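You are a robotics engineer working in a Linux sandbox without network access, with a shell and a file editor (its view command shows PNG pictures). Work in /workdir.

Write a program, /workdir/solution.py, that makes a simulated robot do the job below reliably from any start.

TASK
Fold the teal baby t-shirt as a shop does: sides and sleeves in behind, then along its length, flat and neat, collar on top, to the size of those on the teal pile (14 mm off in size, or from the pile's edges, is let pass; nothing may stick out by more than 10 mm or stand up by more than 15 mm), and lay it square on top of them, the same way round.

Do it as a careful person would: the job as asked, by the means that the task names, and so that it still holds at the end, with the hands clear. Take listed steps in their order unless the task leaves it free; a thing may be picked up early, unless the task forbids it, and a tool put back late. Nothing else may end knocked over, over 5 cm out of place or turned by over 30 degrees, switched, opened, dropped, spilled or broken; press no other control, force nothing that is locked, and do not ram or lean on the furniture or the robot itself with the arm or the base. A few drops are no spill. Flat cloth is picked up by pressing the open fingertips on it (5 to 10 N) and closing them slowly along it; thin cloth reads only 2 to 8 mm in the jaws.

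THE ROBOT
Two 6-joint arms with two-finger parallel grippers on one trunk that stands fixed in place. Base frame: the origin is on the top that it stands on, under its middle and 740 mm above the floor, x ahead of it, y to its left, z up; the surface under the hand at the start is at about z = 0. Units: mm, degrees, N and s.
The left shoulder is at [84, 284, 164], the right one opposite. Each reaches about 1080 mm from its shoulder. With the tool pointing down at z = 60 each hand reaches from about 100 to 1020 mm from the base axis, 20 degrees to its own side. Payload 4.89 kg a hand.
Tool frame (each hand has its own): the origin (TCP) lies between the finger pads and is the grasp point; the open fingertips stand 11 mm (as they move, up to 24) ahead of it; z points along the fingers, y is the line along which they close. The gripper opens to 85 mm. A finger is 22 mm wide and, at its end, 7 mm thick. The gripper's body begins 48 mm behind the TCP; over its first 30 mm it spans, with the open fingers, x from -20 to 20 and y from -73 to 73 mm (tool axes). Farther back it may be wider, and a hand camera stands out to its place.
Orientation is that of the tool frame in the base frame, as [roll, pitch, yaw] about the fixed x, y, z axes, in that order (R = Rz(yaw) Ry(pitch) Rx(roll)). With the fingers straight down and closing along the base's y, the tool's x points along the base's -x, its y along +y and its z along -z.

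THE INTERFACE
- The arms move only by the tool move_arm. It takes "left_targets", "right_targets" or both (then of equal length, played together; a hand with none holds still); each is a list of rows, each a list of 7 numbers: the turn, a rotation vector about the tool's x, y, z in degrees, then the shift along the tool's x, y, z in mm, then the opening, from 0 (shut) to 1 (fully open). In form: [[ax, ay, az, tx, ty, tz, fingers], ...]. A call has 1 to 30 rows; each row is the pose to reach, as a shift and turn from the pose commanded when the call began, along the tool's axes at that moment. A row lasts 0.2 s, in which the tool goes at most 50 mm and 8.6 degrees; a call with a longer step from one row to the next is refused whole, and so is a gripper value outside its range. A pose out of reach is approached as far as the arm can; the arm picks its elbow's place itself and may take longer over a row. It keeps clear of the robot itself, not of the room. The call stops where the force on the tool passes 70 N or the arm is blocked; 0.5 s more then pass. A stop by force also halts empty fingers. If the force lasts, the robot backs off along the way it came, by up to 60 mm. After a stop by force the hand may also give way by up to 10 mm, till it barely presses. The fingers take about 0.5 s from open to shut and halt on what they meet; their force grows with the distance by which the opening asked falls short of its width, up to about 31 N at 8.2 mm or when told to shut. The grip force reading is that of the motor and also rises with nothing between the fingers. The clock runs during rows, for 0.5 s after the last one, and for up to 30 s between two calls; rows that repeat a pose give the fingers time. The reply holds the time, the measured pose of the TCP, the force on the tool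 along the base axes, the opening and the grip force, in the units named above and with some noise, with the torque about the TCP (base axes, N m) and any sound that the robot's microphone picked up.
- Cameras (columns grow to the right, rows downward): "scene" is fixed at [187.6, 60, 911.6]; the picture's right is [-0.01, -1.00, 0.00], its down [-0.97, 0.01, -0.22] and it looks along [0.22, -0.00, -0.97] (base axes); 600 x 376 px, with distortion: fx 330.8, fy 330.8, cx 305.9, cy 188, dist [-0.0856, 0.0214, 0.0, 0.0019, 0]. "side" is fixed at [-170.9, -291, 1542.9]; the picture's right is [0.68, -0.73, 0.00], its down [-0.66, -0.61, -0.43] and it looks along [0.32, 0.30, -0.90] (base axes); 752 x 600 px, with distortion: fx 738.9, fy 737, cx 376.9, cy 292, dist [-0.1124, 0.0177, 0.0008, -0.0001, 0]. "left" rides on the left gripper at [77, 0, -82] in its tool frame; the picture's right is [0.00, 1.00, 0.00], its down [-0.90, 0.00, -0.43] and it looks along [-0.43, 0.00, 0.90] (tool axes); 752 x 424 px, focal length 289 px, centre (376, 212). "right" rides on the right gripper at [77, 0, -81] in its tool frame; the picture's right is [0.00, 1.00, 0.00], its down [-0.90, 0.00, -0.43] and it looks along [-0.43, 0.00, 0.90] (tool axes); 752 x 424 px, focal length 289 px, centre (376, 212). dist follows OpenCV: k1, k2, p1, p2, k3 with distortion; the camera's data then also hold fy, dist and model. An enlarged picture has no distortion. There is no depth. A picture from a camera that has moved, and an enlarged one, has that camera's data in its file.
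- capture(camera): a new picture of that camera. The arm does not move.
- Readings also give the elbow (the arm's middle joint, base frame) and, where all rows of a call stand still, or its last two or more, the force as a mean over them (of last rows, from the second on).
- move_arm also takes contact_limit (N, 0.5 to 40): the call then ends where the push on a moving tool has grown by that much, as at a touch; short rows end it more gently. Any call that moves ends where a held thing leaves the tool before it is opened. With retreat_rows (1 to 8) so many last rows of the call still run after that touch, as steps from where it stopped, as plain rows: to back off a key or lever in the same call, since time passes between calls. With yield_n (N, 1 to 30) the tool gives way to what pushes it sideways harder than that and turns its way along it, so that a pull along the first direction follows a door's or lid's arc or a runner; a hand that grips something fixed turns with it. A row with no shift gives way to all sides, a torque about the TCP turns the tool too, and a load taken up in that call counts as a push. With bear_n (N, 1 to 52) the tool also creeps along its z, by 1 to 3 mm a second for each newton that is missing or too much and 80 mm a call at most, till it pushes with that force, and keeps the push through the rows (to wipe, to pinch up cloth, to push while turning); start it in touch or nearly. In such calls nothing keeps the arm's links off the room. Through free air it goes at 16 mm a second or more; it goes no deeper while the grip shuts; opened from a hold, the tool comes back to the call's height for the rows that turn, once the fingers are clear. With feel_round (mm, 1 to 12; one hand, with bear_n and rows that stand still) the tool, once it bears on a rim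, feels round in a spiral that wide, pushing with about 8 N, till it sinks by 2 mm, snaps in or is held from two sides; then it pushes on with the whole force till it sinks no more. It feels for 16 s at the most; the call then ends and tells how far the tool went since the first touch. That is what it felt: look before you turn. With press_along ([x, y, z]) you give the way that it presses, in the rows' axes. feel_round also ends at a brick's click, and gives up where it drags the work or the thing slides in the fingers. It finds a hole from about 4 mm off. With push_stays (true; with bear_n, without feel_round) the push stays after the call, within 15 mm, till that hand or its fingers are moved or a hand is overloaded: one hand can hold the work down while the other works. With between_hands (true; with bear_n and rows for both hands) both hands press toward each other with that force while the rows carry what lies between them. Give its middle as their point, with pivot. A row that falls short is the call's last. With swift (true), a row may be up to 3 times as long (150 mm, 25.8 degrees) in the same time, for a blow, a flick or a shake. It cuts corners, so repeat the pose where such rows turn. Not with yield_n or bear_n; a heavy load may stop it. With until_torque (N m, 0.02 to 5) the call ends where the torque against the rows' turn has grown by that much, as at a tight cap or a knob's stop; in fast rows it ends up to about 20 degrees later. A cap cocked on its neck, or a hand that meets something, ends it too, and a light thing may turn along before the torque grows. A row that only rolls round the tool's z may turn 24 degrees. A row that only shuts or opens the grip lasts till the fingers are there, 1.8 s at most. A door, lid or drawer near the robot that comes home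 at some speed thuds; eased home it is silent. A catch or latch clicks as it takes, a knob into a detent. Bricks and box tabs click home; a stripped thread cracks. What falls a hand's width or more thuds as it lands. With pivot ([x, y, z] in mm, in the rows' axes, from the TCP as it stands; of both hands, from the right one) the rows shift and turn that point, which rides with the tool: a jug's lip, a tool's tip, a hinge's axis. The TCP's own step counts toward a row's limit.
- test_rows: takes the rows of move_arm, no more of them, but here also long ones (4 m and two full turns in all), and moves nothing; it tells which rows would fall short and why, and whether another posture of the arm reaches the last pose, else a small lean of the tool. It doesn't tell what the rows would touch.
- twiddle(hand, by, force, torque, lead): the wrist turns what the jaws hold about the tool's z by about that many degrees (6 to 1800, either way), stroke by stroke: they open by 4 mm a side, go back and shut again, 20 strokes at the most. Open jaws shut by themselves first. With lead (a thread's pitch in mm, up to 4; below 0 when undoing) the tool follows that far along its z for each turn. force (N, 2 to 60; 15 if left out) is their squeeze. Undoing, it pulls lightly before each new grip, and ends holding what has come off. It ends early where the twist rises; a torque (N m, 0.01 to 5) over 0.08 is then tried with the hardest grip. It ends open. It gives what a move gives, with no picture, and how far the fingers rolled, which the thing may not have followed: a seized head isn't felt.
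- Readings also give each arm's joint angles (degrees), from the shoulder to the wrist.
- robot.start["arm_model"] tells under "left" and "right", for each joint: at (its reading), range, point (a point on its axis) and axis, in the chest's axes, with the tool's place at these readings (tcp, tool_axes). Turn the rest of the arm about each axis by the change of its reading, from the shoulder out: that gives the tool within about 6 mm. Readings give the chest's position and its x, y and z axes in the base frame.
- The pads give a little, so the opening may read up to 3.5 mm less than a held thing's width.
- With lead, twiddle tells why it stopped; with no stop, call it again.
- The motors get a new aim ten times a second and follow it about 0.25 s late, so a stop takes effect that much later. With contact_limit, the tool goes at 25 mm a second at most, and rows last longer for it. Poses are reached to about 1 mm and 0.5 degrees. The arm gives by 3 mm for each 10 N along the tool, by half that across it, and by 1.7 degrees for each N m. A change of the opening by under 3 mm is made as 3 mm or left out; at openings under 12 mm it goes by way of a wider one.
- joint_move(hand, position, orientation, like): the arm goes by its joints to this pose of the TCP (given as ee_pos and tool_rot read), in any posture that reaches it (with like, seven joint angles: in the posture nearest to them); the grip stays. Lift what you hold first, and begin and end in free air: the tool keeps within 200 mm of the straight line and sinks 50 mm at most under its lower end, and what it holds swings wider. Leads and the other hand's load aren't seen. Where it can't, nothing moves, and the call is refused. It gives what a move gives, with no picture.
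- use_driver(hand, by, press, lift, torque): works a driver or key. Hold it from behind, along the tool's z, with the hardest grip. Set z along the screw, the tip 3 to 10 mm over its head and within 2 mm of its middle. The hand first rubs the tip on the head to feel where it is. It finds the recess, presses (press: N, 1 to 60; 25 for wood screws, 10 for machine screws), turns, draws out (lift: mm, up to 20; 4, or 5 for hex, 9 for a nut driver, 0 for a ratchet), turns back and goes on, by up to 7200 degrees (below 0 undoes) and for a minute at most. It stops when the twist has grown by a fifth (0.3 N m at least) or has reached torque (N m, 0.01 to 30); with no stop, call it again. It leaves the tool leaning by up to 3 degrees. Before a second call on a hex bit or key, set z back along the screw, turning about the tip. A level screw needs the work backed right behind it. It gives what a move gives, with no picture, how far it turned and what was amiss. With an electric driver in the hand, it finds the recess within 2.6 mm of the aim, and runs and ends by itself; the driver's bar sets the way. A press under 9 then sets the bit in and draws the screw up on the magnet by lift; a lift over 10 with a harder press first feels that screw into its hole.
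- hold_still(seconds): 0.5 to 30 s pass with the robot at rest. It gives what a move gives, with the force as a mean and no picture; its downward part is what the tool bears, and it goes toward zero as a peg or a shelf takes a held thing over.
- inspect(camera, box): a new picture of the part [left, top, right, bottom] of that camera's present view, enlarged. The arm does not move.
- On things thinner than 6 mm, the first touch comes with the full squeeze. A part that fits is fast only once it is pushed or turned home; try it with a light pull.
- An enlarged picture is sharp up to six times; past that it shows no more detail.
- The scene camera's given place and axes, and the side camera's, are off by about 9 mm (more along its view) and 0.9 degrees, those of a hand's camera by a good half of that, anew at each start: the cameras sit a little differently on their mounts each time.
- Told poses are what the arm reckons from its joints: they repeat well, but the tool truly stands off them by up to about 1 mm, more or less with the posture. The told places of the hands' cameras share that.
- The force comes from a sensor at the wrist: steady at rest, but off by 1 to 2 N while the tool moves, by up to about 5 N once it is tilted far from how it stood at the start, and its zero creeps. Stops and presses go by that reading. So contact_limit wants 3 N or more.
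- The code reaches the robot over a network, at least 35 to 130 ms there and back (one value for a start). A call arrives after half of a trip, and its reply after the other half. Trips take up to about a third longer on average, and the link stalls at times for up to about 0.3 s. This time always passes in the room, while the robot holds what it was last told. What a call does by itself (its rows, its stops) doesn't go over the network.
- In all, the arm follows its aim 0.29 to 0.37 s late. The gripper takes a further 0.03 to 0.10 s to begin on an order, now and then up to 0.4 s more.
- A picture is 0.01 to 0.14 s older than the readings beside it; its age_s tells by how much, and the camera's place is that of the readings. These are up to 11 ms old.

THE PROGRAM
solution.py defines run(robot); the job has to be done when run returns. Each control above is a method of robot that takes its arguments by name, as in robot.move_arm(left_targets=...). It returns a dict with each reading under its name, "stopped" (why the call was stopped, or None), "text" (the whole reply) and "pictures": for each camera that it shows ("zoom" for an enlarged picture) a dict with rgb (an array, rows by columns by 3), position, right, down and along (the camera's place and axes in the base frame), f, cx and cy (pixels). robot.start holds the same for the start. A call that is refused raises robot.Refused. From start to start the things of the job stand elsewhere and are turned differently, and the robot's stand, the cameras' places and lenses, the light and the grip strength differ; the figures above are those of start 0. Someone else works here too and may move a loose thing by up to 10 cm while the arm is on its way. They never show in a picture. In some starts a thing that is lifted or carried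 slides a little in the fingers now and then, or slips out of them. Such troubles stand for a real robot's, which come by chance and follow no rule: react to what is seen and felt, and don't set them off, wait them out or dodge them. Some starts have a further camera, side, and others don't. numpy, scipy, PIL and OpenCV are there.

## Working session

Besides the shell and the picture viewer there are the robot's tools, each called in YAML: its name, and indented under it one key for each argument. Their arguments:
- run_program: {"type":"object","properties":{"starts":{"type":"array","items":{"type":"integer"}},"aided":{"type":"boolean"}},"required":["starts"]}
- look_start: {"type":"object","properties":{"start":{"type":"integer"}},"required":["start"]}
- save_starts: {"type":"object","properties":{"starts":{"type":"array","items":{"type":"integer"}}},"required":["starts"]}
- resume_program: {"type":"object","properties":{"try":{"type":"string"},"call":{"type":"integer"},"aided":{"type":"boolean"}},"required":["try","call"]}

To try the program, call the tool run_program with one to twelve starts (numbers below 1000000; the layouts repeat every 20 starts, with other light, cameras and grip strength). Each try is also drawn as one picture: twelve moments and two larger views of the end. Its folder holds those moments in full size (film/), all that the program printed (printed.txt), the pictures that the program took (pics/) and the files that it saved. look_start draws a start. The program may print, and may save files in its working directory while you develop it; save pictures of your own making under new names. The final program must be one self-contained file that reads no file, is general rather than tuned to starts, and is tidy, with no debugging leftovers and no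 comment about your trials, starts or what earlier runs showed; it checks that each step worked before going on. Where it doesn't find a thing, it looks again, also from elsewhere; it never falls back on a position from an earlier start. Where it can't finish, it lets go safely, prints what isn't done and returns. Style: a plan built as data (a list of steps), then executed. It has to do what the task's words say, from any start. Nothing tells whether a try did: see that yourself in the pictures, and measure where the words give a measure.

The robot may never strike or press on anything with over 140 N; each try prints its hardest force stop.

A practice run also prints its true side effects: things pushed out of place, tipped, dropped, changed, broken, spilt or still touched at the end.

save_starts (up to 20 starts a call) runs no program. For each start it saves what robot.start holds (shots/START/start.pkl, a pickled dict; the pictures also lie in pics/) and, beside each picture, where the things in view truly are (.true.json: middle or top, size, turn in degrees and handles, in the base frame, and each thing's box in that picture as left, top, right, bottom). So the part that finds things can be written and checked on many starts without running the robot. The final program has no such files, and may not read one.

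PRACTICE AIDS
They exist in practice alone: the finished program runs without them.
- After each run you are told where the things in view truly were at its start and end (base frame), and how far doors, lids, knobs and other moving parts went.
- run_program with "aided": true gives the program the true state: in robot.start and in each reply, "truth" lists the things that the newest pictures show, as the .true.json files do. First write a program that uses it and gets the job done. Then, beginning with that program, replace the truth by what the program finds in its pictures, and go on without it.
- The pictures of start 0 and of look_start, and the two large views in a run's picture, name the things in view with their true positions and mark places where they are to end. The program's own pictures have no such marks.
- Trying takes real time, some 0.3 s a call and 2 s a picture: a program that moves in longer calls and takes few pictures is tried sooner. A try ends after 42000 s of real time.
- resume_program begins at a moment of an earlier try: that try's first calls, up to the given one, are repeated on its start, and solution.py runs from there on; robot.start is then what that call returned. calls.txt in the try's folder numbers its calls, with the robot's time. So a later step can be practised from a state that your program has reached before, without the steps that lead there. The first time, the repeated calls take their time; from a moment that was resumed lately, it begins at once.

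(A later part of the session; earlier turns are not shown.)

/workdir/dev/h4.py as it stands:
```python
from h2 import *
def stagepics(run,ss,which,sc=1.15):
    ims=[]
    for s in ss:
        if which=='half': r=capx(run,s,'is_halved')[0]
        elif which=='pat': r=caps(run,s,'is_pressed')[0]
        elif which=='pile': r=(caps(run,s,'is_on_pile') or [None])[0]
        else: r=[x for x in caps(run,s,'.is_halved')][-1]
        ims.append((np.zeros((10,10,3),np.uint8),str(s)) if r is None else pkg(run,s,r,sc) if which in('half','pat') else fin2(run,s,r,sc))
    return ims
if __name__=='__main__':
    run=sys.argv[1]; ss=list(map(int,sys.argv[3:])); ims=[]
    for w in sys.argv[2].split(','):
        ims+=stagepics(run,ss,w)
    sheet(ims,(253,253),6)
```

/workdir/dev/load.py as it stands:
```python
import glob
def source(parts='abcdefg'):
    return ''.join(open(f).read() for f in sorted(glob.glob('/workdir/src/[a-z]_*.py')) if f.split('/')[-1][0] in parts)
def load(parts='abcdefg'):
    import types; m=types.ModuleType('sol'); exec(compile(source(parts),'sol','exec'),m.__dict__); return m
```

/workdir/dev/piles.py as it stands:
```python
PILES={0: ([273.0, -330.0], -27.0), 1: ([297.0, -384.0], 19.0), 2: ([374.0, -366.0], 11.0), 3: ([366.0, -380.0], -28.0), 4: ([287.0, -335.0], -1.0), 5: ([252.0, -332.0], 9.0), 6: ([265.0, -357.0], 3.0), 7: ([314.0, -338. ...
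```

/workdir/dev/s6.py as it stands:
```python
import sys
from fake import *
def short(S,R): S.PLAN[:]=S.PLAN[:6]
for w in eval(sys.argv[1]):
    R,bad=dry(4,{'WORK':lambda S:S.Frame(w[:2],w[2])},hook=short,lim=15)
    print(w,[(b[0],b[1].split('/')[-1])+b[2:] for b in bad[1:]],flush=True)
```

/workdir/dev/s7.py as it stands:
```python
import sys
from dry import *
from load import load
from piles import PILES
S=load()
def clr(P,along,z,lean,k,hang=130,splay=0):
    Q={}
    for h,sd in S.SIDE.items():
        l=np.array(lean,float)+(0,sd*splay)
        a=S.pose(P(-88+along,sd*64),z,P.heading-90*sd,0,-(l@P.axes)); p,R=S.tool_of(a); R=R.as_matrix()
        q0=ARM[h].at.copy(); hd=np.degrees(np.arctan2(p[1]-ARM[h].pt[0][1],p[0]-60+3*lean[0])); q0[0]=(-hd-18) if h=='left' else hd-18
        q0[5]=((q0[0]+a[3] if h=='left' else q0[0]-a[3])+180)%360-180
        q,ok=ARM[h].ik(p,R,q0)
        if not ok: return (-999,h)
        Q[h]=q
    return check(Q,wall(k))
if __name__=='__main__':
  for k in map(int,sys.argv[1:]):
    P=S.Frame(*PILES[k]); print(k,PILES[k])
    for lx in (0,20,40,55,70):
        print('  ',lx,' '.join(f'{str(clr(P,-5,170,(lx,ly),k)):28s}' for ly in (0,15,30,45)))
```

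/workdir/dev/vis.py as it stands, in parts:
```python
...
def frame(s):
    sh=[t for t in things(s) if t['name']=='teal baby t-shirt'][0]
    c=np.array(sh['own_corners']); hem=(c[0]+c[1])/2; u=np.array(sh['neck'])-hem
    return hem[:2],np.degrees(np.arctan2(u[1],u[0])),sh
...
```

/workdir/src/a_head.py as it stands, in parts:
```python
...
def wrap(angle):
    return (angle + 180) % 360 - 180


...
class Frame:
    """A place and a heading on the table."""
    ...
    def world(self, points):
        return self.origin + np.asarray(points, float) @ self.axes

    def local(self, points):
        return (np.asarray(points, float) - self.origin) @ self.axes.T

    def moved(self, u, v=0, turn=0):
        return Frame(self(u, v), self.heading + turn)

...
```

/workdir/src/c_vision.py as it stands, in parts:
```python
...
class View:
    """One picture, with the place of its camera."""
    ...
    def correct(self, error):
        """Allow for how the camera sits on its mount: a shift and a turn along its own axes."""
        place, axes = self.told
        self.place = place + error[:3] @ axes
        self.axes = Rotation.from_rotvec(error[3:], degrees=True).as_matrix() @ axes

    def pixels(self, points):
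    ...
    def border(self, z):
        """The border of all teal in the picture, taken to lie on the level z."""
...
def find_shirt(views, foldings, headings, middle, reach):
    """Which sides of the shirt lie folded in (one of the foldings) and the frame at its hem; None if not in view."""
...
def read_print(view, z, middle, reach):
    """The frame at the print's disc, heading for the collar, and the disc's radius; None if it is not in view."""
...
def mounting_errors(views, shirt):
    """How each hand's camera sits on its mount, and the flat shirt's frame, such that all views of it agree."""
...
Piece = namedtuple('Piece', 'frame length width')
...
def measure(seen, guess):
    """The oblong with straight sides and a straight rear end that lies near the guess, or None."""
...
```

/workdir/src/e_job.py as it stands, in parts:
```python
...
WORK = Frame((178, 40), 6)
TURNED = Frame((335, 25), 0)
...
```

run_program:
  starts: [1000,1001,1002,1003,1004,1005,1006,1007,1008,1009,1010,1011]

```text
start 1000: the program ran to its end; ended at 165 s after 91 calls; force stops 0; side effects: none; picture: runs/021_start1000/film.png
truly, at the start (base frame, mm): teal baby t-shirt middle [295.0, 38.0, 2.0], its own corners (two of the hem, then the upper outer ends) [[103.0, -84.0, 2.0], [123.0, 185.0, 5.0], [397.0, 240.0, 3.0], [367.0, -177.0, 3.0]], the middle of its top edge [455.0, 26.0, 2.0], 100% lying open; parcel tape middle [567.0, 460.0, 24.0], turned -86.0 degrees; folded teal baby t-shirt middle [273.0, -330.0, 30.0], turned -117.0 degrees; folded teal baby t-shirt middle [271.0, -327.0, 10.0], turned -120.0 degrees
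truly, at the end (base frame, mm): teal baby t-shirt middle [262.0, -327.0, 51.0], its own corners (two of the hem, then the upper outer ends) [[363.0, -339.0, 52.0], [334.0, -402.0, 52.0], [272.0, -299.0, 58.0], [269.0, -346.0, 45.0]], the middle of its top edge [325.0, -352.0, 46.0], 31% lying open; folded teal baby t-shirt middle [273.0, -330.0, 30.0], turned -117.0 degrees; folded teal baby t-shirt middle [271.0, -327.0, 10.0], turned -120.0 degrees; parcel tape middle [567.0, 460.0, 24.0], turned -86.0 degrees; parcel middle [562.0, -490.0, 50.0], turned -86.0 degrees
The shirt lies folded on the pile.

start 1001: the program ran to its end; ended at 165 s after 87 calls; force stops 0; side effects: none; picture: runs/021_start1001/film.png
truly, at the start (base frame, mm): teal baby t-shirt middle [316.0, 100.0, 2.0], its own corners (two of the hem, then the upper outer ends) [[206.0, -97.0, 2.0], [95.0, 148.0, 5.0], [310.0, 327.0, 3.0], [482.0, -54.0, 3.0]], the middle of its top edge [463.0, 166.0, 2.0], 100% lying open; ribbon spool middle [564.0, 213.0, 573.0], turned -100.0 degrees; ribbon spool middle [563.0, 332.0, 573.0], turned -80.0 degrees; ribbon spool middle [561.0, 86.0, 573.0], turned -83.0 degrees; twine ball middle [548.0, -24.0, 597.0], turned -87.0 degrees; twine ball middle [550.0, -122.0, 597.0], turned -95.0 degrees; twine ball middle [548.0, -214.0, 597.0], turned -92.0 degrees; parcel tape middle [567.0, 460.0, 24.0], turned -86.0 degrees; folded teal baby t-shirt middle [297.0, -384.0, 30.0], turned -71.0 degrees
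truly, at the end (base frame, mm): teal baby t-shirt middle [288.0, -387.0, 51.0], its own corners (two of the hem, then the upper outer ends) [[366.0, -325.0, 51.0], [382.0, -383.0, 50.0], [269.0, -371.0, 58.0], [295.0, -400.0, 45.0]], the middle of its top edge [358.0, -360.0, 46.0], 30% lying open; folded teal baby t-shirt middle [297.0, -384.0, 30.0], turned -71.0 degrees; folded teal baby t-shirt middle [293.0, -377.0, 10.0], turned -74.0 degrees; parcel tape middle [567.0, 460.0, 24.0], turned -86.0 degrees; parcel middle [562.0, -490.0, 50.0], turned -86.0 degrees; ribbon spool middle [563.0, 332.0, 573.0], turned -80.0 degrees; ribbon spool middle [564.0, 213.0, 573.0], turned -100.0 degrees
The shirt lies folded on the pile.

start 1002: the program ran to its end; ended at 160 s after 90 calls; force stops 0; side effects: none; picture: runs/021_start1002/film.png
truly, at the start (base frame, mm): teal baby t-shirt middle [367.0, 76.0, 2.0], its own corners (two of the hem, then the upper outer ends) [[162.0, -21.0, 2.0], [214.0, 243.0, 5.0], [493.0, 265.0, 3.0], [413.0, -146.0, 3.0]], the middle of its top edge [524.0, 45.0, 2.0], 100% lying open; parcel tape middle [567.0, 460.0, 24.0], turned -86.0 degrees; folded teal baby t-shirt middle [373.0, -366.0, 30.0], turned -79.0 degrees; folded teal baby t-shirt middle [371.0, -358.0, 10.0], turned -82.0 degrees
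truly, at the end (base frame, mm): teal baby t-shirt middle [366.0, -366.0, 51.0], its own corners (two of the hem, then the upper outer ends) [[448.0, -319.0, 51.0], [458.0, -380.0, 51.0], [354.0, -325.0, 56.0], [384.0, -364.0, 45.0]], the middle of its top edge [442.0, -352.0, 46.0], 29% lying open; folded teal baby t-shirt middle [373.0, -366.0, 30.0], turned -79.0 degrees; folded teal baby t-shirt middle [371.0, -358.0, 10.0], turned -82.0 degrees; parcel middle [562.0, -490.0, 50.0], turned -86.0 degrees; parcel tape middle [567.0, 460.0, 24.0], turned -86.0 degrees
The shirt lies folded on the pile.

start 1003: the program ran to its end; ended at 159 s after 89 calls; force stops 0; side effects: none; picture: runs/021_start1003/film.png
truly, at the start (base frame, mm): teal baby t-shirt middle [402.0, 82.0, 2.0], its own corners (two of the hem, then the upper outer ends) [[190.0, 4.0, 2.0], [266.0, 262.0, 5.0], [546.0, 257.0, 3.0], [427.0, -144.0, 3.0]], the middle of its top edge [557.0, 36.0, 2.0], 100% lying open; ribbon spool middle [664.0, 213.0, 573.0], turned -100.0 degrees; ribbon spool middle [663.0, 332.0, 573.0], turned -80.0 degrees; twine ball middle [650.0, -122.0, 597.0], turned -95.0 degrees; ribbon spool middle [661.0, 86.0, 573.0], turned -83.0 degrees; twine ball middle [648.0, -214.0, 597.0], turned -92.0 degrees; twine ball middle [648.0, -24.0, 597.0], turned -87.0 degrees; folded teal baby t-shirt middle [366.0, -380.0, 30.0], turned -118.0 degrees; folded teal baby t-shirt middle [364.0, -377.0, 10.0], turned -120.0 degrees; parcel tape middle [667.0, 460.0, 24.0], turned -86.0 degrees; parcel middle [662.0, -490.0, 50.0], turned -86.0 degrees
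truly, at the end (base frame, mm): teal baby t-shirt middle [360.0, -375.0, 51.0], its own corners (two of the hem, then the upper outer ends) [[455.0, -386.0, 50.0], [426.0, -441.0, 51.0], [384.0, -345.0, 55.0], [358.0, -406.0, 49.0]], the middle of its top edge [429.0, -411.0, 46.0], 29% lying open; folded teal baby t-shirt middle [366.0, -380.0, 30.0], turned -118.0 degrees; folded teal baby t-shirt middle [364.0, -377.0, 10.0], turned -120.0 degrees; parcel middle [662.0, -490.0, 50.0], turned -86.0 degrees; parcel tape middle [667.0, 460.0, 24.0], turned -86.0 degrees
The shirt lies folded on the pile.

start 1004: the program ran to its end; ended at 170 s after 88 calls; force stops 0; side effects: none; picture: runs/021_start1004/film.png
truly, at the start (base frame, mm): teal baby t-shirt middle [242.0, 160.0, 2.0], its own corners (two of the hem, then the upper outer ends) [[80.0, 2.0, 2.0], [43.0, 269.0, 5.0], [300.0, 380.0, 3.0], [357.0, -35.0, 3.0]], the middle of its top edge [401.0, 182.0, 2.0], 100% lying open; parcel tape middle [517.0, 510.0, 24.0], turned -86.0 degrees
truly, at the end (base frame, mm): teal baby t-shirt middle [277.0, -338.0, 51.0], its own corners (two of the hem, then the upper outer ends) [[372.0, -303.0, 51.0], [371.0, -364.0, 52.0], [276.0, -292.0, 54.0], [292.0, -379.0, 50.0]], the middle of its top edge [352.0, -334.0, 46.0], 28% lying open; folded teal baby t-shirt middle [287.0, -335.0, 30.0], turned -91.0 degrees; folded teal baby t-shirt middle [284.0, -334.0, 10.0], turned -94.0 degrees; parcel middle [512.0, -440.0, 50.0], turned -86.0 degrees; parcel tape middle [517.0, 510.0, 24.0], turned -86.0 degrees
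The shirt lies folded on the pile.

start 1005: the program ran to its end; ended at 161 s after 90 calls; force stops 0; side effects: none; picture: runs/021_start1005/film.png
truly, at the start (base frame, mm): teal baby t-shirt middle [342.0, 92.0, 2.0], its own corners (two of the hem, then the upper outer ends) [[200.0, -84.0, 2.0], [133.0, 177.0, 5.0], [376.0, 316.0, 3.0], [479.0, -89.0, 3.0]], the middle of its top edge [498.0, 132.0, 2.0], 100% lying open; parcel tape middle [567.0, 460.0, 24.0], turned -86.0 degrees; folded teal baby t-shirt middle [252.0, -332.0, 30.0], turned -81.0 degrees; folded teal baby t-shirt middle [250.0, -325.0, 10.0], turned -84.0 degrees
truly, at the end (base frame, mm): teal baby t-shirt middle [240.0, -334.0, 51.0], its own corners (two of the hem, then the upper outer ends) [[322.0, -288.0, 51.0], [329.0, -352.0, 51.0], [239.0, -285.0, 54.0], [261.0, -368.0, 48.0]], the middle of its top edge [313.0, -317.0, 46.0], 28% lying open; folded teal baby t-shirt middle [252.0, -332.0, 30.0], turned -81.0 degrees; folded teal baby t-shirt middle [250.0, -325.0, 10.0], turned -84.0 degrees; parcel tape middle [567.0, 460.0, 24.0], turned -86.0 degrees; parcel middle [562.0, -490.0, 50.0], turned -86.0 degrees
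The shirt lies folded on the pile.

start 1006: the program ran to its end; ended at 162 s after 88 calls; force stops 0; side effects: none; picture: runs/021_start1006/film.png
truly, at the start (base frame, mm): teal baby t-shirt middle [342.0, 63.0, 2.0], its own corners (two of the hem, then the upper outer ends) [[164.0, -78.0, 2.0], [155.0, 191.0, 5.0], [422.0, 275.0, 3.0], [436.0, -143.0, 3.0]], the middle of its top edge [502.0, 68.0, 2.0], 100% lying open; ribbon spool middle [564.0, 213.0, 573.0], turned -100.0 degrees; ribbon spool middle [563.0, 332.0, 573.0], turned -80.0 degrees; ribbon spool middle [561.0, 86.0, 573.0], turned -83.0 degrees; parcel tape middle [567.0, 460.0, 24.0], turned -86.0 degrees; twine ball middle [548.0, -24.0, 597.0], turned -87.0 degrees; folded teal baby t-shirt middle [265.0, -357.0, 30.0], turned -87.0 degrees; twine ball middle [550.0, -122.0, 597.0], turned -95.0 degrees; folded teal baby t-shirt middle [262.0, -354.0, 10.0], turned -90.0 degrees; twine ball middle [548.0, -214.0, 597.0], turned -92.0 degrees
truly, at the end (base frame, mm): teal baby t-shirt middle [254.0, -360.0, 51.0], its own corners (two of the hem, then the upper outer ends) [[344.0, -317.0, 51.0], [352.0, -377.0, 52.0], [236.0, -333.0, 53.0], [260.0, -378.0, 50.0]], the middle of its top edge [327.0, -351.0, 46.0], 29% lying open; folded teal baby t-shirt middle [265.0, -358.0, 30.0], turned -87.0 degrees; folded teal baby t-shirt middle [262.0, -354.0, 10.0], turned -90.0 degrees; parcel tape middle [567.0, 460.0, 24.0], turned -86.0 degrees; parcel middle [562.0, -490.0, 50.0], turned -86.0 degrees; ribbon spool middle [563.0, 332.0, 573.0], turned -80.0 degrees; ribbon spool middle [564.0, 213.0, 573.0], turned -100.0 degrees
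The shirt lies folded on the pile.

start 1007: the program ran to its end; ended at 162 s after 89 calls; force stops 0; side effects: none; picture: runs/021_start1007/film.png
truly, at the start (base frame, mm): teal baby t-shirt middle [404.0, 120.0, 2.0], its own corners (two of the hem, then the upper outer ends) [[187.0, 55.0, 2.0], [279.0, 308.0, 5.0], [558.0, 287.0, 3.0], [416.0, -107.0, 3.0]], the middle of its top edge [556.0, 65.0, 2.0], 100% lying open; parcel tape middle [667.0, 460.0, 24.0], turned -86.0 degrees; folded teal baby t-shirt middle [314.0, -338.0, 30.0], turned -81.0 degrees; folded teal baby t-shirt middle [312.0, -330.0, 10.0], turned -84.0 degrees
truly, at the end (base frame, mm): teal baby t-shirt middle [308.0, -337.0, 51.0], its own corners (two of the hem, then the upper outer ends) [[391.0, -293.0, 51.0], [398.0, -353.0, 51.0], [303.0, -286.0, 57.0], [343.0, -364.0, 49.0]], the middle of its top edge [386.0, -332.0, 46.0], 28% lying open; folded teal baby t-shirt middle [314.0, -338.0, 30.0], turned -81.0 degrees; folded teal baby t-shirt middle [312.0, -330.0, 10.0], turned -84.0 degrees; parcel tape middle [667.0, 460.0, 24.0], turned -86.0 degrees; parcel middle [662.0, -490.0, 50.0], turned -86.0 degrees
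The shirt lies folded on the pile.

start 1008: the program ran to its end; ended at 161 s after 87 calls; force stops 0; side effects: none; picture: runs/021_start1008/film.png
truly, at the start (base frame, mm): teal baby t-shirt middle [330.0, 85.0, 2.0], its own corners (two of the hem, then the upper outer ends) [[181.0, -87.0, 2.0], [122.0, 176.0, 5.0], [369.0, 308.0, 3.0], [461.0, -100.0, 3.0]], the middle of its top edge [486.0, 120.0, 2.0], 100% lying open; parcel tape middle [567.0, 510.0, 24.0], turned -86.0 degrees; twine ball middle [548.0, 26.0, 597.0], turned -87.0 degrees; twine ball middle [551.0, -72.0, 597.0], turned -95.0 degrees; twine ball middle [548.0, -164.0, 597.0], turned -92.0 degrees; folded teal baby t-shirt middle [274.0, -328.0, 30.0], turned -81.0 degrees; folded teal baby t-shirt middle [271.0, -320.0, 10.0], turned -84.0 degrees
truly, at the end (base frame, mm): teal baby t-shirt middle [264.0, -326.0, 51.0], its own corners (two of the hem, then the upper outer ends) [[355.0, -285.0, 51.0], [357.0, -346.0, 51.0], [267.0, -278.0, 56.0], [242.0, -314.0, 47.0]], the middle of its top edge [335.0, -310.0, 46.0], 28% lying open; folded teal baby t-shirt middle [274.0, -328.0, 30.0], turned -81.0 degrees; folded teal baby t-shirt middle [271.0, -320.0, 10.0], turned -84.0 degrees; parcel middle [562.0, -440.0, 50.0], turned -86.0 degrees; parcel tape middle [567.0, 510.0, 24.0], turned -86.0 degrees
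The shirt lies folded on the pile.

start 1009: the program ran to its end; ended at 164 s after 89 calls; force stops 0; side effects: none; picture: runs/021_start1009/film.png
truly, at the start (base frame, mm): teal baby t-shirt middle [353.0, 48.0, 2.0], its own corners (two of the hem, then the upper outer ends) [[172.0, -89.0, 2.0], [169.0, 180.0, 5.0], [438.0, 258.0, 3.0], [443.0, -160.0, 3.0]], the middle of its top edge [513.0, 50.0, 2.0], 100% lying open; ribbon spool middle [563.0, 332.0, 573.0], turned -80.0 degrees; parcel tape middle [567.0, 460.0, 24.0], turned -86.0 degrees; ribbon spool middle [564.0, 213.0, 573.0], turned -100.0 degrees; twine ball middle [548.0, -24.0, 597.0], turned -87.0 degrees; twine ball middle [550.0, -122.0, 597.0], turned -95.0 degrees; folded teal baby t-shirt middle [413.0, -284.0, 30.0], turned -64.0 degrees; ribbon spool middle [561.0, 86.0, 573.0], turned -83.0 degrees; folded teal baby t-shirt middle [408.0, -277.0, 10.0], turned -67.0 degrees; twine ball middle [548.0, -214.0, 597.0], turned -92.0 degrees
truly, at the end (base frame, mm): teal baby t-shirt middle [404.0, -288.0, 51.0], its own corners (two of the hem, then the upper outer ends) [[477.0, -221.0, 51.0], [505.0, -276.0, 51.0], [388.0, -259.0, 54.0], [426.0, -304.0, 47.0]], the middle of its top edge [469.0, -252.0, 47.0], 30% lying open; folded teal baby t-shirt middle [413.0, -284.0, 30.0], turned -64.0 degrees; folded teal baby t-shirt middle [408.0, -277.0, 10.0], turned -67.0 degrees; parcel middle [562.0, -490.0, 50.0], turned -86.0 degrees; parcel tape middle [567.0, 460.0, 24.0], turned -86.0 degrees; twine ball middle [548.0, -214.0, 597.0], turned -92.0 degrees; ribbon spool middle [563.0, 332.0, 573.0], turned -80.0 degrees; twine ball middle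 [550.0, -122.0, 597.0], turned -95.0 degrees; ribbon spool middle [564.0, 213.0, 573.0], turned -100.0 degrees
The shirt lies folded on the pile.

start 1010: the program ran to its end; ended at 164 s after 89 calls; force stops 0; side effects: none; picture: runs/021_start1010/film.png
truly, at the start (base frame, mm): teal baby t-shirt middle [253.0, 86.0, 2.0], its own corners (two of the hem, then the upper outer ends) [[95.0, -76.0, 2.0], [51.0, 190.0, 5.0], [305.0, 307.0, 3.0], [373.0, -106.0, 3.0]], the middle of its top edge [411.0, 112.0, 2.0], 100% lying open; ribbon spool middle [564.0, 213.0, 573.0], turned -100.0 degrees; ribbon spool middle [563.0, 332.0, 573.0], turned -80.0 degrees; ribbon spool middle [561.0, 86.0, 573.0], turned -83.0 degrees; twine ball middle [548.0, -24.0, 597.0], turned -87.0 degrees; twine ball middle [550.0, -122.0, 597.0], turned -95.0 degrees; parcel tape middle [567.0, 460.0, 24.0], turned -86.0 degrees; folded teal baby t-shirt middle [301.0, -342.0, 30.0], turned -113.0 degrees; twine ball middle [548.0, -214.0, 597.0], turned -92.0 degrees; folded teal baby t-shirt middle [298.0, -342.0, 10.0], turned -116.0 degrees
truly, at the end (base frame, mm): teal baby t-shirt middle [289.0, -337.0, 51.0], its own corners (two of the hem, then the upper outer ends) [[387.0, -340.0, 51.0], [365.0, -396.0, 51.0], [283.0, -310.0, 52.0], [298.0, -365.0, 48.0]], the middle of its top edge [357.0, -362.0, 46.0], 30% lying open; folded teal baby t-shirt middle [301.0, -342.0, 30.0], turned -113.0 degrees; folded teal baby t-shirt middle [298.0, -342.0, 10.0], turned -116.0 degrees; parcel tape middle [567.0, 460.0, 24.0], turned -86.0 degrees; parcel middle [562.0, -490.0, 50.0], turned -86.0 degrees; ribbon spool middle [563.0, 332.0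, 573.0], turned -80.0 degrees; ribbon spool middle [564.0, 213.0, 573.0], turned -100.0 degrees
The shirt lies folded on the pile.

start 1011: the program ran to its end; ended at 159 s after 89 calls; force stops 0; side effects: none; picture: runs/021_start1011/film.png
truly, at the start (base frame, mm): teal baby t-shirt middle [372.0, 94.0, 2.0], its own corners (two of the hem, then the upper outer ends) [[167.0, -3.0, 2.0], [219.0, 261.0, 5.0], [498.0, 282.0, 3.0], [417.0, -128.0, 3.0]], the middle of its top edge [529.0, 63.0, 2.0], 100% lying open; ribbon spool middle [564.0, 213.0, 573.0], turned -100.0 degrees; folded teal baby t-shirt middle [189.0, -210.0, 30.0], turned -101.0 degrees; ribbon spool middle [563.0, 332.0, 573.0], turned -80.0 degrees; parcel tape middle [567.0, 460.0, 24.0], turned -86.0 degrees; folded teal baby t-shirt middle [185.0, -214.0, 10.0], turned -103.0 degrees; twine ball middle [548.0, -24.0, 597.0], turned -87.0 degrees; ribbon spool middle [561.0, 86.0, 573.0], turned -83.0 degrees; twine ball middle [550.0, -122.0, 597.0], turned -95.0 degrees; twine ball middle [548.0, -214.0, 597.0], turned -92.0 degrees
truly, at the end (base frame, mm): teal baby t-shirt middle [183.0, -209.0, 51.0], its own corners (two of the hem, then the upper outer ends) [[277.0, -195.0, 50.0], [261.0, -255.0, 51.0], [201.0, -160.0, 55.0], [202.0, -248.0, 50.0]], the middle of its top edge [261.0, -223.0, 47.0], 28% lying open; folded teal baby t-shirt middle [189.0, -210.0, 30.0], turned -101.0 degrees; folded teal baby t-shirt middle [185.0, -214.0, 10.0], turned -103.0 degrees; parcel tape middle [567.0, 460.0, 24.0], turned -86.0 degrees; ribbon spool middle [563.0, 332.0, 573.0], turned -80.0 degrees; ribbon spool middle [564.0, 213.0, 573.0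], turned -100.0 degrees
The shirt lies folded on the pile.
```

```bash
cd /workdir/dev; ls ../runs/021_start1000 ../runs/021_start1000/film; ls ../runs/021_start1000/pics | tail -8; cat ../runs/021_start1000/pics/$(ls ../runs/021_start1000/pics | grep json | tail -1); cat ../runs/021_start1000/printed.txt; cat h8.py; grep -n "def rect" -A8 g*.py | head -30; grep -n "def box" -A4 g*.py | head; grep -n "def sheet" -A10 *.py | head -14
```

```text
../runs/021_start1000:
calls.txt
film
film.png
pics
printed.txt
solution.py

../runs/021_start1000/film:
00_0s.png
01_11s.png
02_26s.png
03_43s.png
04_57s.png
05_67s.png
06_89s.png
07_106s.png
08_120s.png
09_135s.png
10_155s.png
11_165s.png
090_right.json
090_right.png
098_left.json
098_left.png
103_right.json
103_right.png
113_right.json
113_right.png
{"position": [280.0, -330.1, 288.8], "right": [-1.0, 0.0023, 0.0011], "down": [0.0025, 0.9745, 0.224], "along": [-0.0006, 0.224, -0.9745], "f": 288.7, "cx": 376.0, "cy": 212.0, "age_s": 0.015}The shirt lies folded on the pile.
from h4 import *
run=sys.argv[1]; ss=starts(run); ims=[]
for s in ss:
    C=calls(run,s); i0=next(i for i,c in enumerate(C) if 'measure_pile' in c[1])
    f=[c[3]['file'] for c in C[:i0] if c[0]=='capture'][-1]
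    ims.append(pkg(run,s,[r for r in caps(run,s,'') if r['file']==f][0],1.15))
for s in ss: ims.append(fin2(run,s,caps(run,s,'')[-1],1.15))
sheet(ims,(253,253),6)
g1.py:6:def rect(v,F,ur,vr,z,sc=2,raw=None):
g1.py-7-    U,V=np.meshgrid(np.arange(ur[0],ur[1],1/sc),np.arange(vr[1],vr[0],-1/sc))
g1.py-8-    pts=F.world(np.dstack([U,V])); px=v.pixels(np.dstack([pts,np.full(U.shape,z)]))
g1.py-9-    return cv2.remap(raw if raw is not None else np.clip(v.rgb[:,:,::-1],0,255).astype(np.uint8),px.astype(np.float32),None,cv2.INTER_CUBIC)
g1.py-10-def shirt(rec): return [x for x in rec['truth'] if x['name'].startswith('teal')][0]
g1.py-11-if __name__=='__main__':
g1.py-12-  run=sys.argv[1]
g1.py-13-  for s in starts(run):
g1.py-14-    T,_=truth(caps(run,s,'true_cam')[-1]); o=[]
g2.py:7:def box(im,a,b,c,sc=2,R=110): cv2.rectangle(im,(int((R-a)*sc),int((R-b)*sc)),(int((R+a)*sc),int((R+b)*sc)),c,1)
g2.py-8-def raw(run,s,r): return cv2.imread(f'/workdir/runs/{run}_start{s}/'+r['file'])
g2.py-9-if __name__=='__main__':
g2.py-10-  ims=[]
g2.py-11-  for s in (23,29,30,37):
sheet.py:3:def sheet(run,pat,o,ang,ur,vr,z,s,cols,out='/workdir/view/a.png'):
sheet.py-4-    ims=[]
sheet.py-5-    for d in sorted(glob.glob(f'/workdir/runs/{run}_start*'),key=lambda d:int(d.split('start')[1])):
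sheet.py-6-        for f in sorted(glob.glob(d+'/my_*'+pat+'.pkl')):
sheet.py-7-            im=grid(ortho(pickle.load(open(f,'rb')),o,ang,ur,vr,z,s),ur,vr,s)
sheet.py-8-            cv2.putText(im,d.split('start')[1],(im.shape[1]-45,im.shape[0]-8),0,0.6,(255,0,0),2); ims.append(im)
sheet.py-9-    while len(ims)%cols: ims.append(ims[0]*0)
sheet.py-10-    cv2.imwrite(out,np.vstack([np.hstack(ims[i:i+cols]) for i in range(0,len(ims),cols)])[:,:,::-1])
--
tab.py:4:def sheet(items,size,cols,crop=None,out='/workdir/view/a.png',gamma=0.75):
tab.py-5-    ims=[]
tab.py-6-    for f,label in items:
tab.py-7-        if f is None: im=np.zeros((size[1],size[0],3),np.uint8)
tab.py-8-        else:
```

View /workdir/runs/021_start1000/film.png

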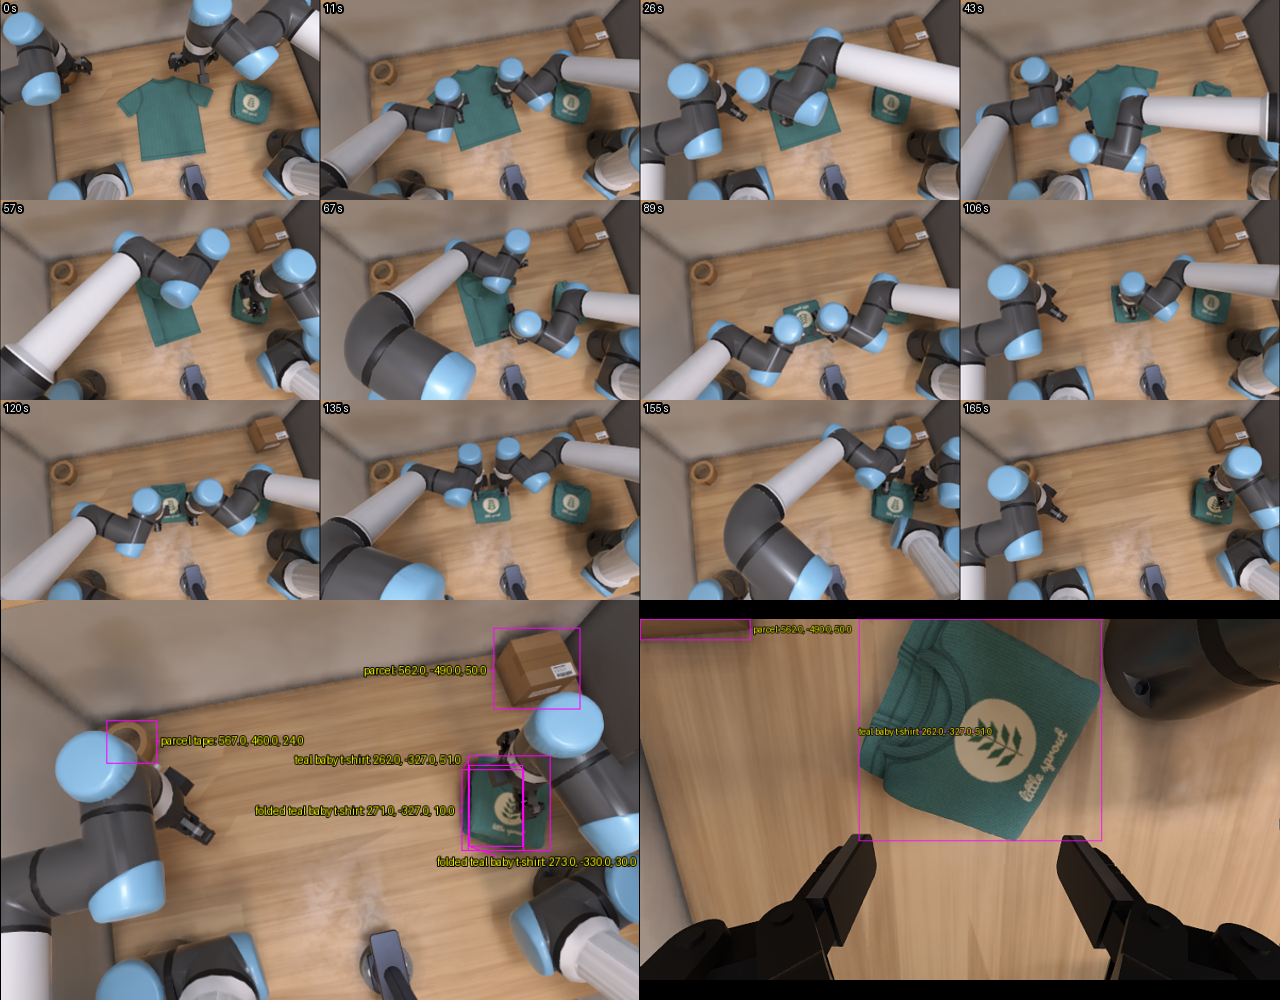

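```bash
cd /workdir/dev; cat > u1.py <<'EOF'
"""u1.py RUN: sizes and places from the pictures that the plain program took"""
import sys,glob,json,cv2,numpy as np
from load import load
from s7 import PILES
S=load(); run=sys.argv[1]; ims=[[],[]]
def pic(f):
    p=json.load(open(f[:-4]+'.json')); p['rgb']=cv2.imread(f)[:,:,::-1]; return p
def rect(v,raw,F,z,label,sc=1.15):
    U,V=np.meshgrid(np.arange(-110,110,1/sc),np.arange(110,-110,-1/sc)); px=v.pixels(np.dstack([F.world(np.dstack([U,V])),np.full(U.shape,z)]))
    im=cv2.remap(np.ascontiguousarray(raw[:,:,::-1]),px.astype(np.float32),None,cv2.INTER_CUBIC)
    cv2.rectangle(im,(int(21*sc),int(28.5*sc)),(int(199*sc),int(191.5*sc)),(0,255,255),1); cv2.putText(im,label,(2,14),0,0.5,(0,255,255),1); return im
for d in sorted(glob.glob(f'/workdir/runs/{run}_start*'),key=lambda d:int(d.split('start')[1])):
    s=int(d.split('start')[1]); fs=[f for f in sorted(glob.glob(d+'/pics/*.png')) if not f.split('/')[-1].startswith('000')]
    hand=[f[:-4].split('_')[-1] for f in fs]; i=next(i for i in range(len(fs)) if hand[i:i+6]==['right']*3+['left']*3 and hand[i+6]=='left')
    views={'right':[S.View(pic(f)) for f in fs[i:i+3]],'left':[S.View(pic(f)) for f in fs[i+3:i+6]]}
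    err,_=S.mounting_errors(views,S.find_shirt([views['left'][-1]],[()],range(-20,30,5),S.WORK(178,0),100)[1])
    P=S.Frame(*PILES[s%20]); out=[]
    def piece(k,floor,spot):
        p=pic(fs[k]); v=S.View(p); v.correct(err[hand[k]]); F=S.read_print(v,floor+20,spot,130)
        return v,p['rgb'],S.measure(v.border(floor+14),S.Piece(F[0].moved(14),168,155)),F
    k=max(k for k in range(len(fs)-5) if hand[k:k+4]==['left','right','left','right'] and k<len(fs)-6)
    v,raw,pc,F=piece(k,0,S.TURNED.origin); ims[0].append(rect(v,raw,pc.frame,14,f'{s} table'))
    v,raw,pp,F=piece(-1,40,P.origin); ims[1].append(rect(v,raw,P,52,f'{s} pile')); u,w=P.local(pp.frame.origin)
    print(s,f'table {pc.length:.0f}x{pc.width:.0f} | pile outline {pp.length:.0f}x{pp.width:.0f} off {u:3.0f} {w:3.0f} turn {S.wrap(pp.frame.heading-P.heading):4.1f} print turn {S.wrap(F[0].heading-P.heading):4.1f} disc height {v.place[2]-(v.place[2]-60)*36.6/F[1]-40:.0f} pictures {len(fs)}')
a=ims[0]+[ims[0][0]*0]*(-len(ims[0])%6)+ims[1]+[ims[0][0]*0]*(-len(ims[0])%6)
cv2.imwrite('/workdir/view/a.png',np.vstack([np.hstack(a[i:i+6]) for i in range(0,len(a),6)]))
EOF
cat > u2.py <<'EOF'
"""stdin: start cx cy hem1x hem1y hem2x hem2y neckx necky"""
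import sys,numpy as np
from load import load
from s7 import PILES
S=load()
for l in sys.stdin:
    a=list(map(float,l.split())); P=S.Frame(*PILES[int(a[0])%20]); q=np.round(P.local(np.reshape(a[1:],(-1,2)))).astype(int).tolist()
    print(int(a[0]),'middle',q[0],'hem',q[1],q[2],'neck',q[3])
EOF
export OMP_NUM_THREADS=1; python u1.py 021; python u2.py <<'EOF'
1000 262 -327 363 -339 334 -402 325 -352
1001 288 -387 366 -325 382 -383 358 -360
1002 366 -366 448 -319 458 -380 442 -352
1003 360 -375 455 -386 426 -441 429 -411
1004 277 -338 372 -303 371 -364 352 -334
1005 240 -334 322 -288 329 -352 313 -317
1006 254 -360 344 -317 352 -377 327 -351
1007 308 -337 391 -293 398 -353 386 -332
1008 264 -326 355 -285 357 -346 335 -310
1009 404 -288 477 -221 505 -276 469 -252
1010 289 -337 387 -340 365 -396 357 -362
1011 183 -209 277 -195 261 -255 261 -223
EOF
```

```text
1000 table 170x159 | pile outline 175x168 off  -2  -0 turn  3.3 print turn  0.8 disc height 18 pictures 27
1001 table 167x161 | pile outline 170x166 off  -1   1 turn  4.4 print turn  2.5 disc height 15 pictures 27
1002 table 170x154 | pile outline 169x157 off  -2   1 turn  2.4 print turn -4.7 disc height 19 pictures 27
1003 table 168x156 | pile outline 170x160 off  -1  -0 turn  1.5 print turn -4.3 disc height 17 pictures 27
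1004 table 167x150 | pile outline 171x154 off   0  -3 turn  2.6 print turn -0.1 disc height 16 pictures 27
1005 table 166x153 | pile outline 169x158 off  -5  -3 turn  3.1 print turn -0.8 disc height 16 pictures 27
1006 table 167x155 | pile outline 171x161 off  -2  -2 turn  6.0 print turn  1.2 disc height 21 pictures 27
1007 table 166x150 | pile outline 171x153 off  -0   2 turn  0.9 print turn -5.4 disc height 13 pictures 27
1008 table 165x152 | pile outline 170x154 off  -2   1 turn -0.0 print turn -3.6 disc height 16 pictures 27
1009 table 168x156 | pile outline 171x162 off  -0   3 turn  1.3 print turn -0.8 disc height 19 pictures 27
1010 table 167x155 | pile outline 169x163 off  -7   1 turn  5.5 print turn  1.5 disc height 18 pictures 27
1011 table 170x150 | pile outline 174x153 off  -0  -2 turn  1.3 print turn -5.4 disc height 15 pictures 27
1000 middle [-11, -2] hem [84, 33] [87, -36] neck [56, 4]
1001 middle [-9, 0] hem [84, 33] [81, -27] neck [65, 3]
1002 middle [-8, 2] hem [82, 32] [80, -30] neck [69, 1]
1003 middle [-8, 2] hem [81, 36] [82, -26] neck [70, 2]
1004 middle [-10, -3] hem [84, 33] [84, -28] neck [65, 2]
1005 middle [-12, 0] hem [76, 33] [73, -32] neck [63, 5]
1006 middle [-11, -2] hem [81, 36] [86, -25] neck [62, 3]
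1007 middle [-6, 2] hem [83, 32] [81, -28] neck [72, -5]
1008 middle [-10, 4] hem [87, 30] [79, -31] neck [63, 8]
1009 middle [-10, 0] hem [85, 29] [86, -33] neck [64, 4]
1010 middle [-13, 0] hem [78, 35] [80, -25] neck [59, 3]
1011 middle [-6, 0] hem [84, 32] [79, -30] neck [73, 1]
```

View /workdir/view/a.png

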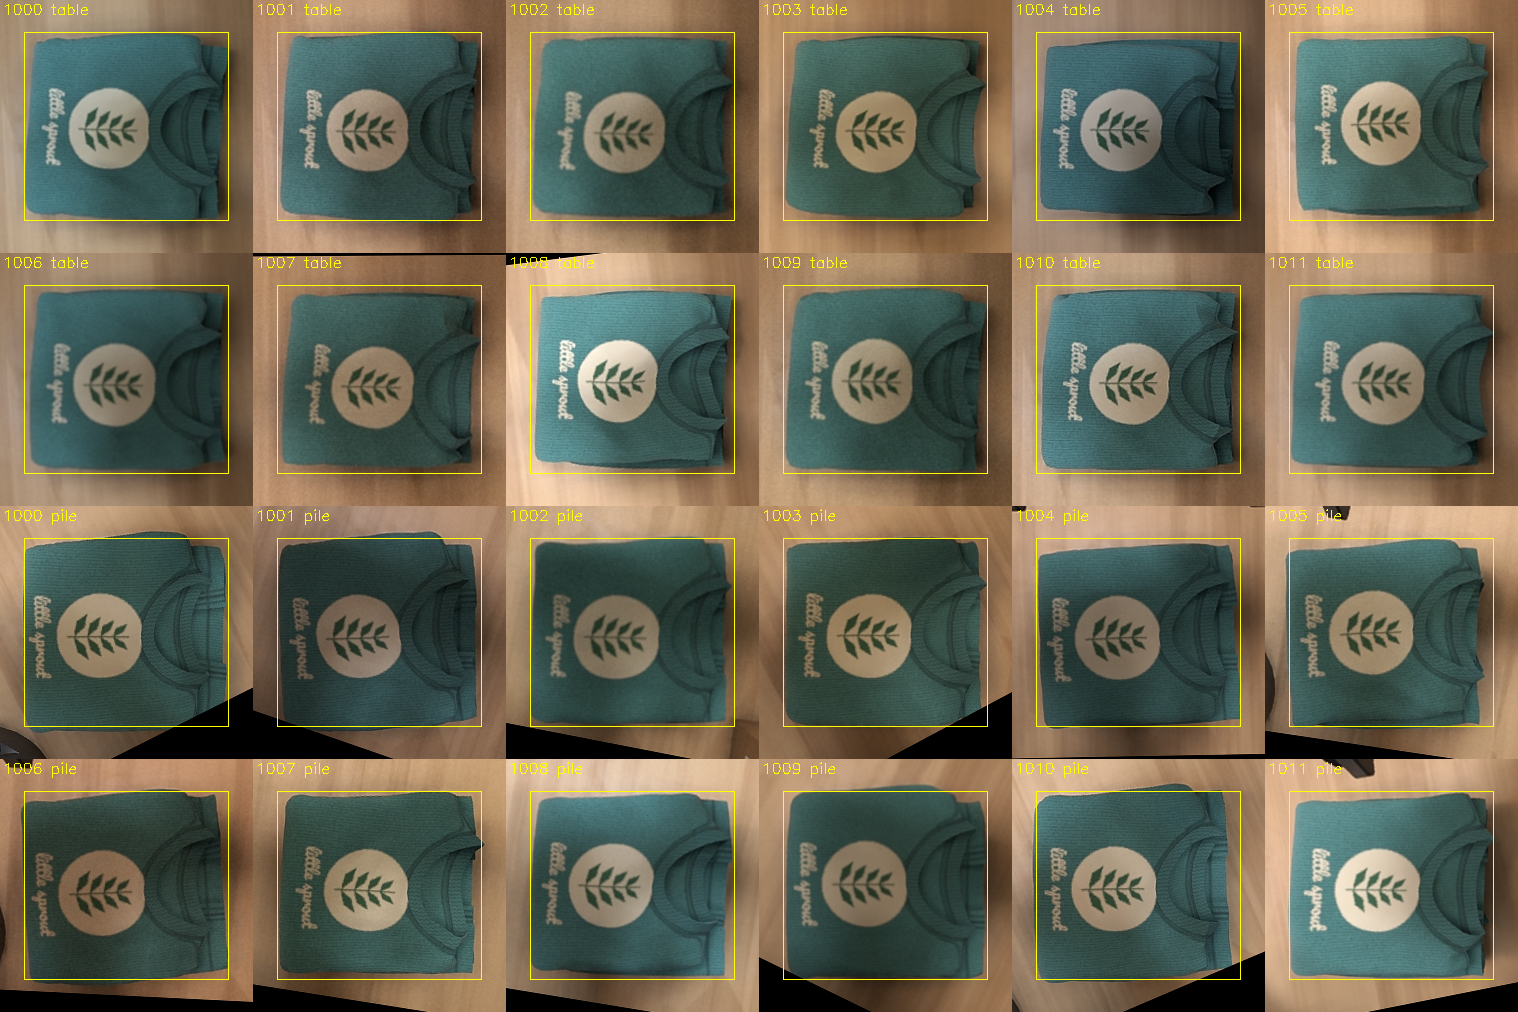

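```bash
cd /workdir/dev; cat fake.py; cat clr.py; cat fk2.py; grep -n PILES -m3 s7.py s6.py piles.py | cut -c1-700
```

```text
"""dry run of the whole program: IK + clearances + drawn pictures"""
import sys,cv2,numpy as np,inspect as insp
from dry import *
from load import load
def clip(poly,n,c):
    out=[]
    for a,b in zip(poly,np.roll(poly,-1,0)):
        da,db=a@n-c,b@n-c
        if da<=0: out.append(a)
        if da*db<0: out.append(a+(b-a)*da/(da-db))
    return np.array(out)
CIRC=np.array([[np.cos(t),np.sin(t)] for t in np.linspace(0,6.283,40)])
RECT=lambda a,b,c,d:np.array([[a,c],[b,c],[b,d],[a,d]],float)
TEAL=(70,105,103); WOOD=(200,160,125); CREAM=(200,185,160)
class Fake(Dry):
    def __init__(s,k,S,pile_at=None):
        super().__init__(k); s.S=S; o,a,_=frame(k); s.F=S.Frame(o,a); s.stage='flat'; s.tags=[]; s.miss=[]
        p=pile(k%20); s.P=pile_at or S.Frame(p['centre'][:2],p['yaw']+90); rng=np.random.default_rng(k)
        s.err={h:rng.normal(size=6)*[3,3,3,.3,.3,.3] for h in ARM}; s.bear=0; s.start['pictures']={c:s.draw(c,p) for c,p in s.start['pictures'].items()}
    def shapes(s):
        S=s.S; F=s.F; P=s.P; out=[(P.world(RECT(-84,84,-76,76)),30,TEAL),(P.world(CIRC*36+(-8,7)),40,CREAM),(P.world(RECT(-66,-56,-25,39)),40,(130,140,130))]
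        poly=S.SHIRT
        if s.stage!='flat': poly=clip(poly,np.array([0,1]),79)
        if s.stage not in('flat','half'): poly=clip(poly,np.array([0,-1]),79)
        if s.stage in('flat','half','strip'): return [(F.world(poly),1.5,TEAL)]+out
        if s.stage=='carried': return out
        z=8 if s.stage=='pack' else 48
        return out+[(F.world(clip(poly,np.array([-1,0]),-190)-(270,0)),z,TEAL),(F.world(RECT(-84,84,-79,79)),z,TEAL),(F.world(CIRC*35+(-4,0)),z+12,CREAM),(F.world(RECT(-62,-52,-32,32)),z+12,(130,140,130))]
    def draw(s,cam,pic):
        pic=dict(pic); V=s.S.View(pic)
        if cam in ARM: V.correct(s.err[cam])
        H,W=V.rgb.shape[:2]; im=np.full((H*2,W*2,3),WOOD,np.uint8)
        for pts,z,c in s.shapes():
            pts=np.vstack([np.linspace(a,b,8) for a,b in zip(pts,np.roll(pts,-1,0))])
            P3=np.c_[pts,np.full(len(pts),z)]; ok=(P3-V.place)@V.axes[2]>20
            if ok.sum()>2: cv2.fillPoly(im,[np.round((V.pixels(P3[ok])*2+0.5)*8).astype(np.int32)],c,shift=3)
        pic['rgb']=cv2.resize(im,(W,H),interpolation=cv2.INTER_AREA); return pic
    def capture(s,camera):
        pic=dict(s.start['pictures'][camera])
        if camera in ARM:
            p,R=s.pose[camera]; pic.update(position=p+R@[77,0,-82],right=R@[0,1,0],down=R@unit([-0.9,0,-0.43]),along=R@unit([-0.43,0,0.9]))
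        return dict(s.reply(),pictures={camera:s.draw(camera,pic)})
    def test_rows(s,**kw): return s.reply()
    def reply(s):
        r=super().reply()
        for h in ARM: r[h+'_grip_width']=max(s.w[h],6); r[h+'_wrist_force']=[0,0,s.bear]
        return r
    def move_arm(s,**kw):
        s.bear=kw.get('bear_n',0); s.tags.append('/'.join(f.function for f in insp.stack(0)[1:5] if f.filename=='sol' and f.function not in('move','carry_out','run')))
        return super().move_arm(**kw)
def dry(k,over={},pile_at=None,verbose=False,lim=8,hook=None):
    S=load(); S.__dict__.update({a:(b(S) if callable(b) else b) for a,b in over.items()}); R=Fake(k,S,pile_at and S.Frame(*pile_at))
    if hook: hook(S,R)
    f0,p0,l0=S.fold,S.Rig.press,S.take
    def fold(*a,**kw):
        f0(*a,**kw); R.stage={'flat':'half','half':'strip','strip':'pack'}[R.stage]
        if R.stage=='pack': R.F=R.F.moved(86,0,180)
    def press(self,paths,*a,**kw):
        p0(self,paths,*a,**kw); P=list(paths.values())
        if P[0][-1][6]>50:
            a,b=(S.Frame(np.mean([p[i][:2] for p in P],0),P[0][i][3]) for i in (0,-1))
            R.F=S.Frame(b.world(a.local(R.F.origin)),R.F.heading+b.heading-a.heading)
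    def take(*a,**kw):
        r=l0(*a,**kw)
        if R.stage in('pack','piled'): R.stage='carried'
        return r
    S.fold,S.Rig.press,S.take=fold,press,take
    y0=S.Load.release
    def lay(self,frame,top):
        y0(self,frame,top); R.stage='piled' if top else 'pack'; R.F=frame.moved(*R.miss.pop()) if R.miss else frame
    S.Load.release=lay
    j0=S.Job.__init__
    def init(self,r): j0(self,r); R.job=self
    S.Job.__init__=init
    S.run(R); bad=[]
    for n,(t,m) in enumerate(zip(R.tags,R.out)):
        if verbose: print(n,t,m)
        if m[0]<lim and (not bad or bad[-1][2:4]!=m[:2]): bad.append((n,t)+m)
    return R,bad
if __name__=='__main__':
    for k in map(int,sys.argv[1:]):
        R,bad=dry(k,verbose=len(sys.argv)==2)
        print(k,R.wall,round(R.t),bad,flush=True)
        if len(sys.argv)==2:
            for h in ARM: print(np.round(R.err[h],2),np.round(R.job.rig.camera_errors[h],2))
            print(R.job.pile.frame.origin,R.job.pile.frame.heading,R.job.pile_top,R.P.origin,R.P.heading)
"""least clearance per pair and step over whole dry runs, with margins taken off"""
import sys,numpy as np,fake,dry
from kin import *
LOW={}
def capsw(h,q,w):
    C=ARM[h].caps(q); a,b,r=C['kn']; m=(a+b)/2; f=0.72+0.28*w/85; C['kn']=(m+(a-m)*f,m+(b-m)*f,r); return C
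def run(k,hook=None,lim=40):
    low={}; cur=[None]
    def check(Q,wallx):
        R=cur[0]; C={h:capsw(h,Q[h],R.w[h]) for h in Q}; d=lambda x,y:round(segd(x[0],x[1],y[0],y[1])-x[2]-y[2])
        res=[(d(x,y),f'L{a}-R{b}') for a,x in C['left'].items() for b,y in C['right'].items()]
        res+=[(d(C[h][a],C[h][b]),f'{h[0]}{a}-{b}') for h in C for a in ('w2','w3','grip','fing','kn','cam') for b in ('base','shoulder','upper')]
        for v,n in res:
            key=(R.tags[-1].split('/')[-1] +':'+R.tags[-1].split('/')[0],n)
            if v<low.get(key,(lim,))[0]: low[key]=(v,k,len(R.tags))
        return (99,'')
    dry.check=check
    def hk(S,R):
        cur[0]=R
        if hook: hook(S,R)
    R,bad=fake.dry(k,hook=hk); return low,bad
if __name__=='__main__':
    import io,contextlib
    for k in map(int,sys.argv[1:]):
        f=io.StringIO()
        with contextlib.redirect_stdout(f): low,bad=run(k)
        if bad or 'lies folded' not in f.getvalue(): print(k,bad,f.getvalue())
        for key,v in low.items():
            if v<LOW.get(key,(99,)): LOW[key]=v
    for key,v in sorted(LOW.items(),key=lambda x:x[1][2]): print(key,v)
import fake,load,sys,os
os.chdir('/tmp')
def ld():
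    import types; m=types.ModuleType('sol'); exec(compile(open('/workdir/solution.py').read(),'sol','exec'),m.__dict__); return m
fake.load=ld
for k in map(int,sys.argv[1:]):
    R,bad=fake.dry(k); print(k,R.wall,round(R.t),bad,flush=True)
s7.py:4:from piles import PILES
s7.py:19:    P=S.Frame(*PILES[k]); print(k,PILES[k])
piles.py:1:PILES={0: ([273.0, -330.0], -27.0), 1: ([297.0, -384.0], 19.0), 2: ([374.0, -366.0], 11.0), 3: ([366.0, -380.0], -28.0), 4: ([287.0, -335.0], -1.0), 5: ([252.0, -332.0], 9.0), 6: ([265.0, -357.0], 3.0), 7: ([314.0, -338.0], 9.0), 8: ([274.0, -328.0], 9.0), 9: ([413.0, -284.0], 26.0), 10: ([301.0, -342.0], -23.0), 11: ([189.0, -210.0], -11.0), 12: ([290.0, -345.0], -5.0), 13: ([241.0, -269.0], -11.0), 14: ([363.0, -311.0], -37.0), 15: ([303.0, -371.0], -23.0), 16: ([288.0, -249.0], 23.0), 17: ([320.0, -308.0], 29.0), 18: ([333.0, -271.0], -16.0), 19: ([334.0, -258.0], -1.0)}
```

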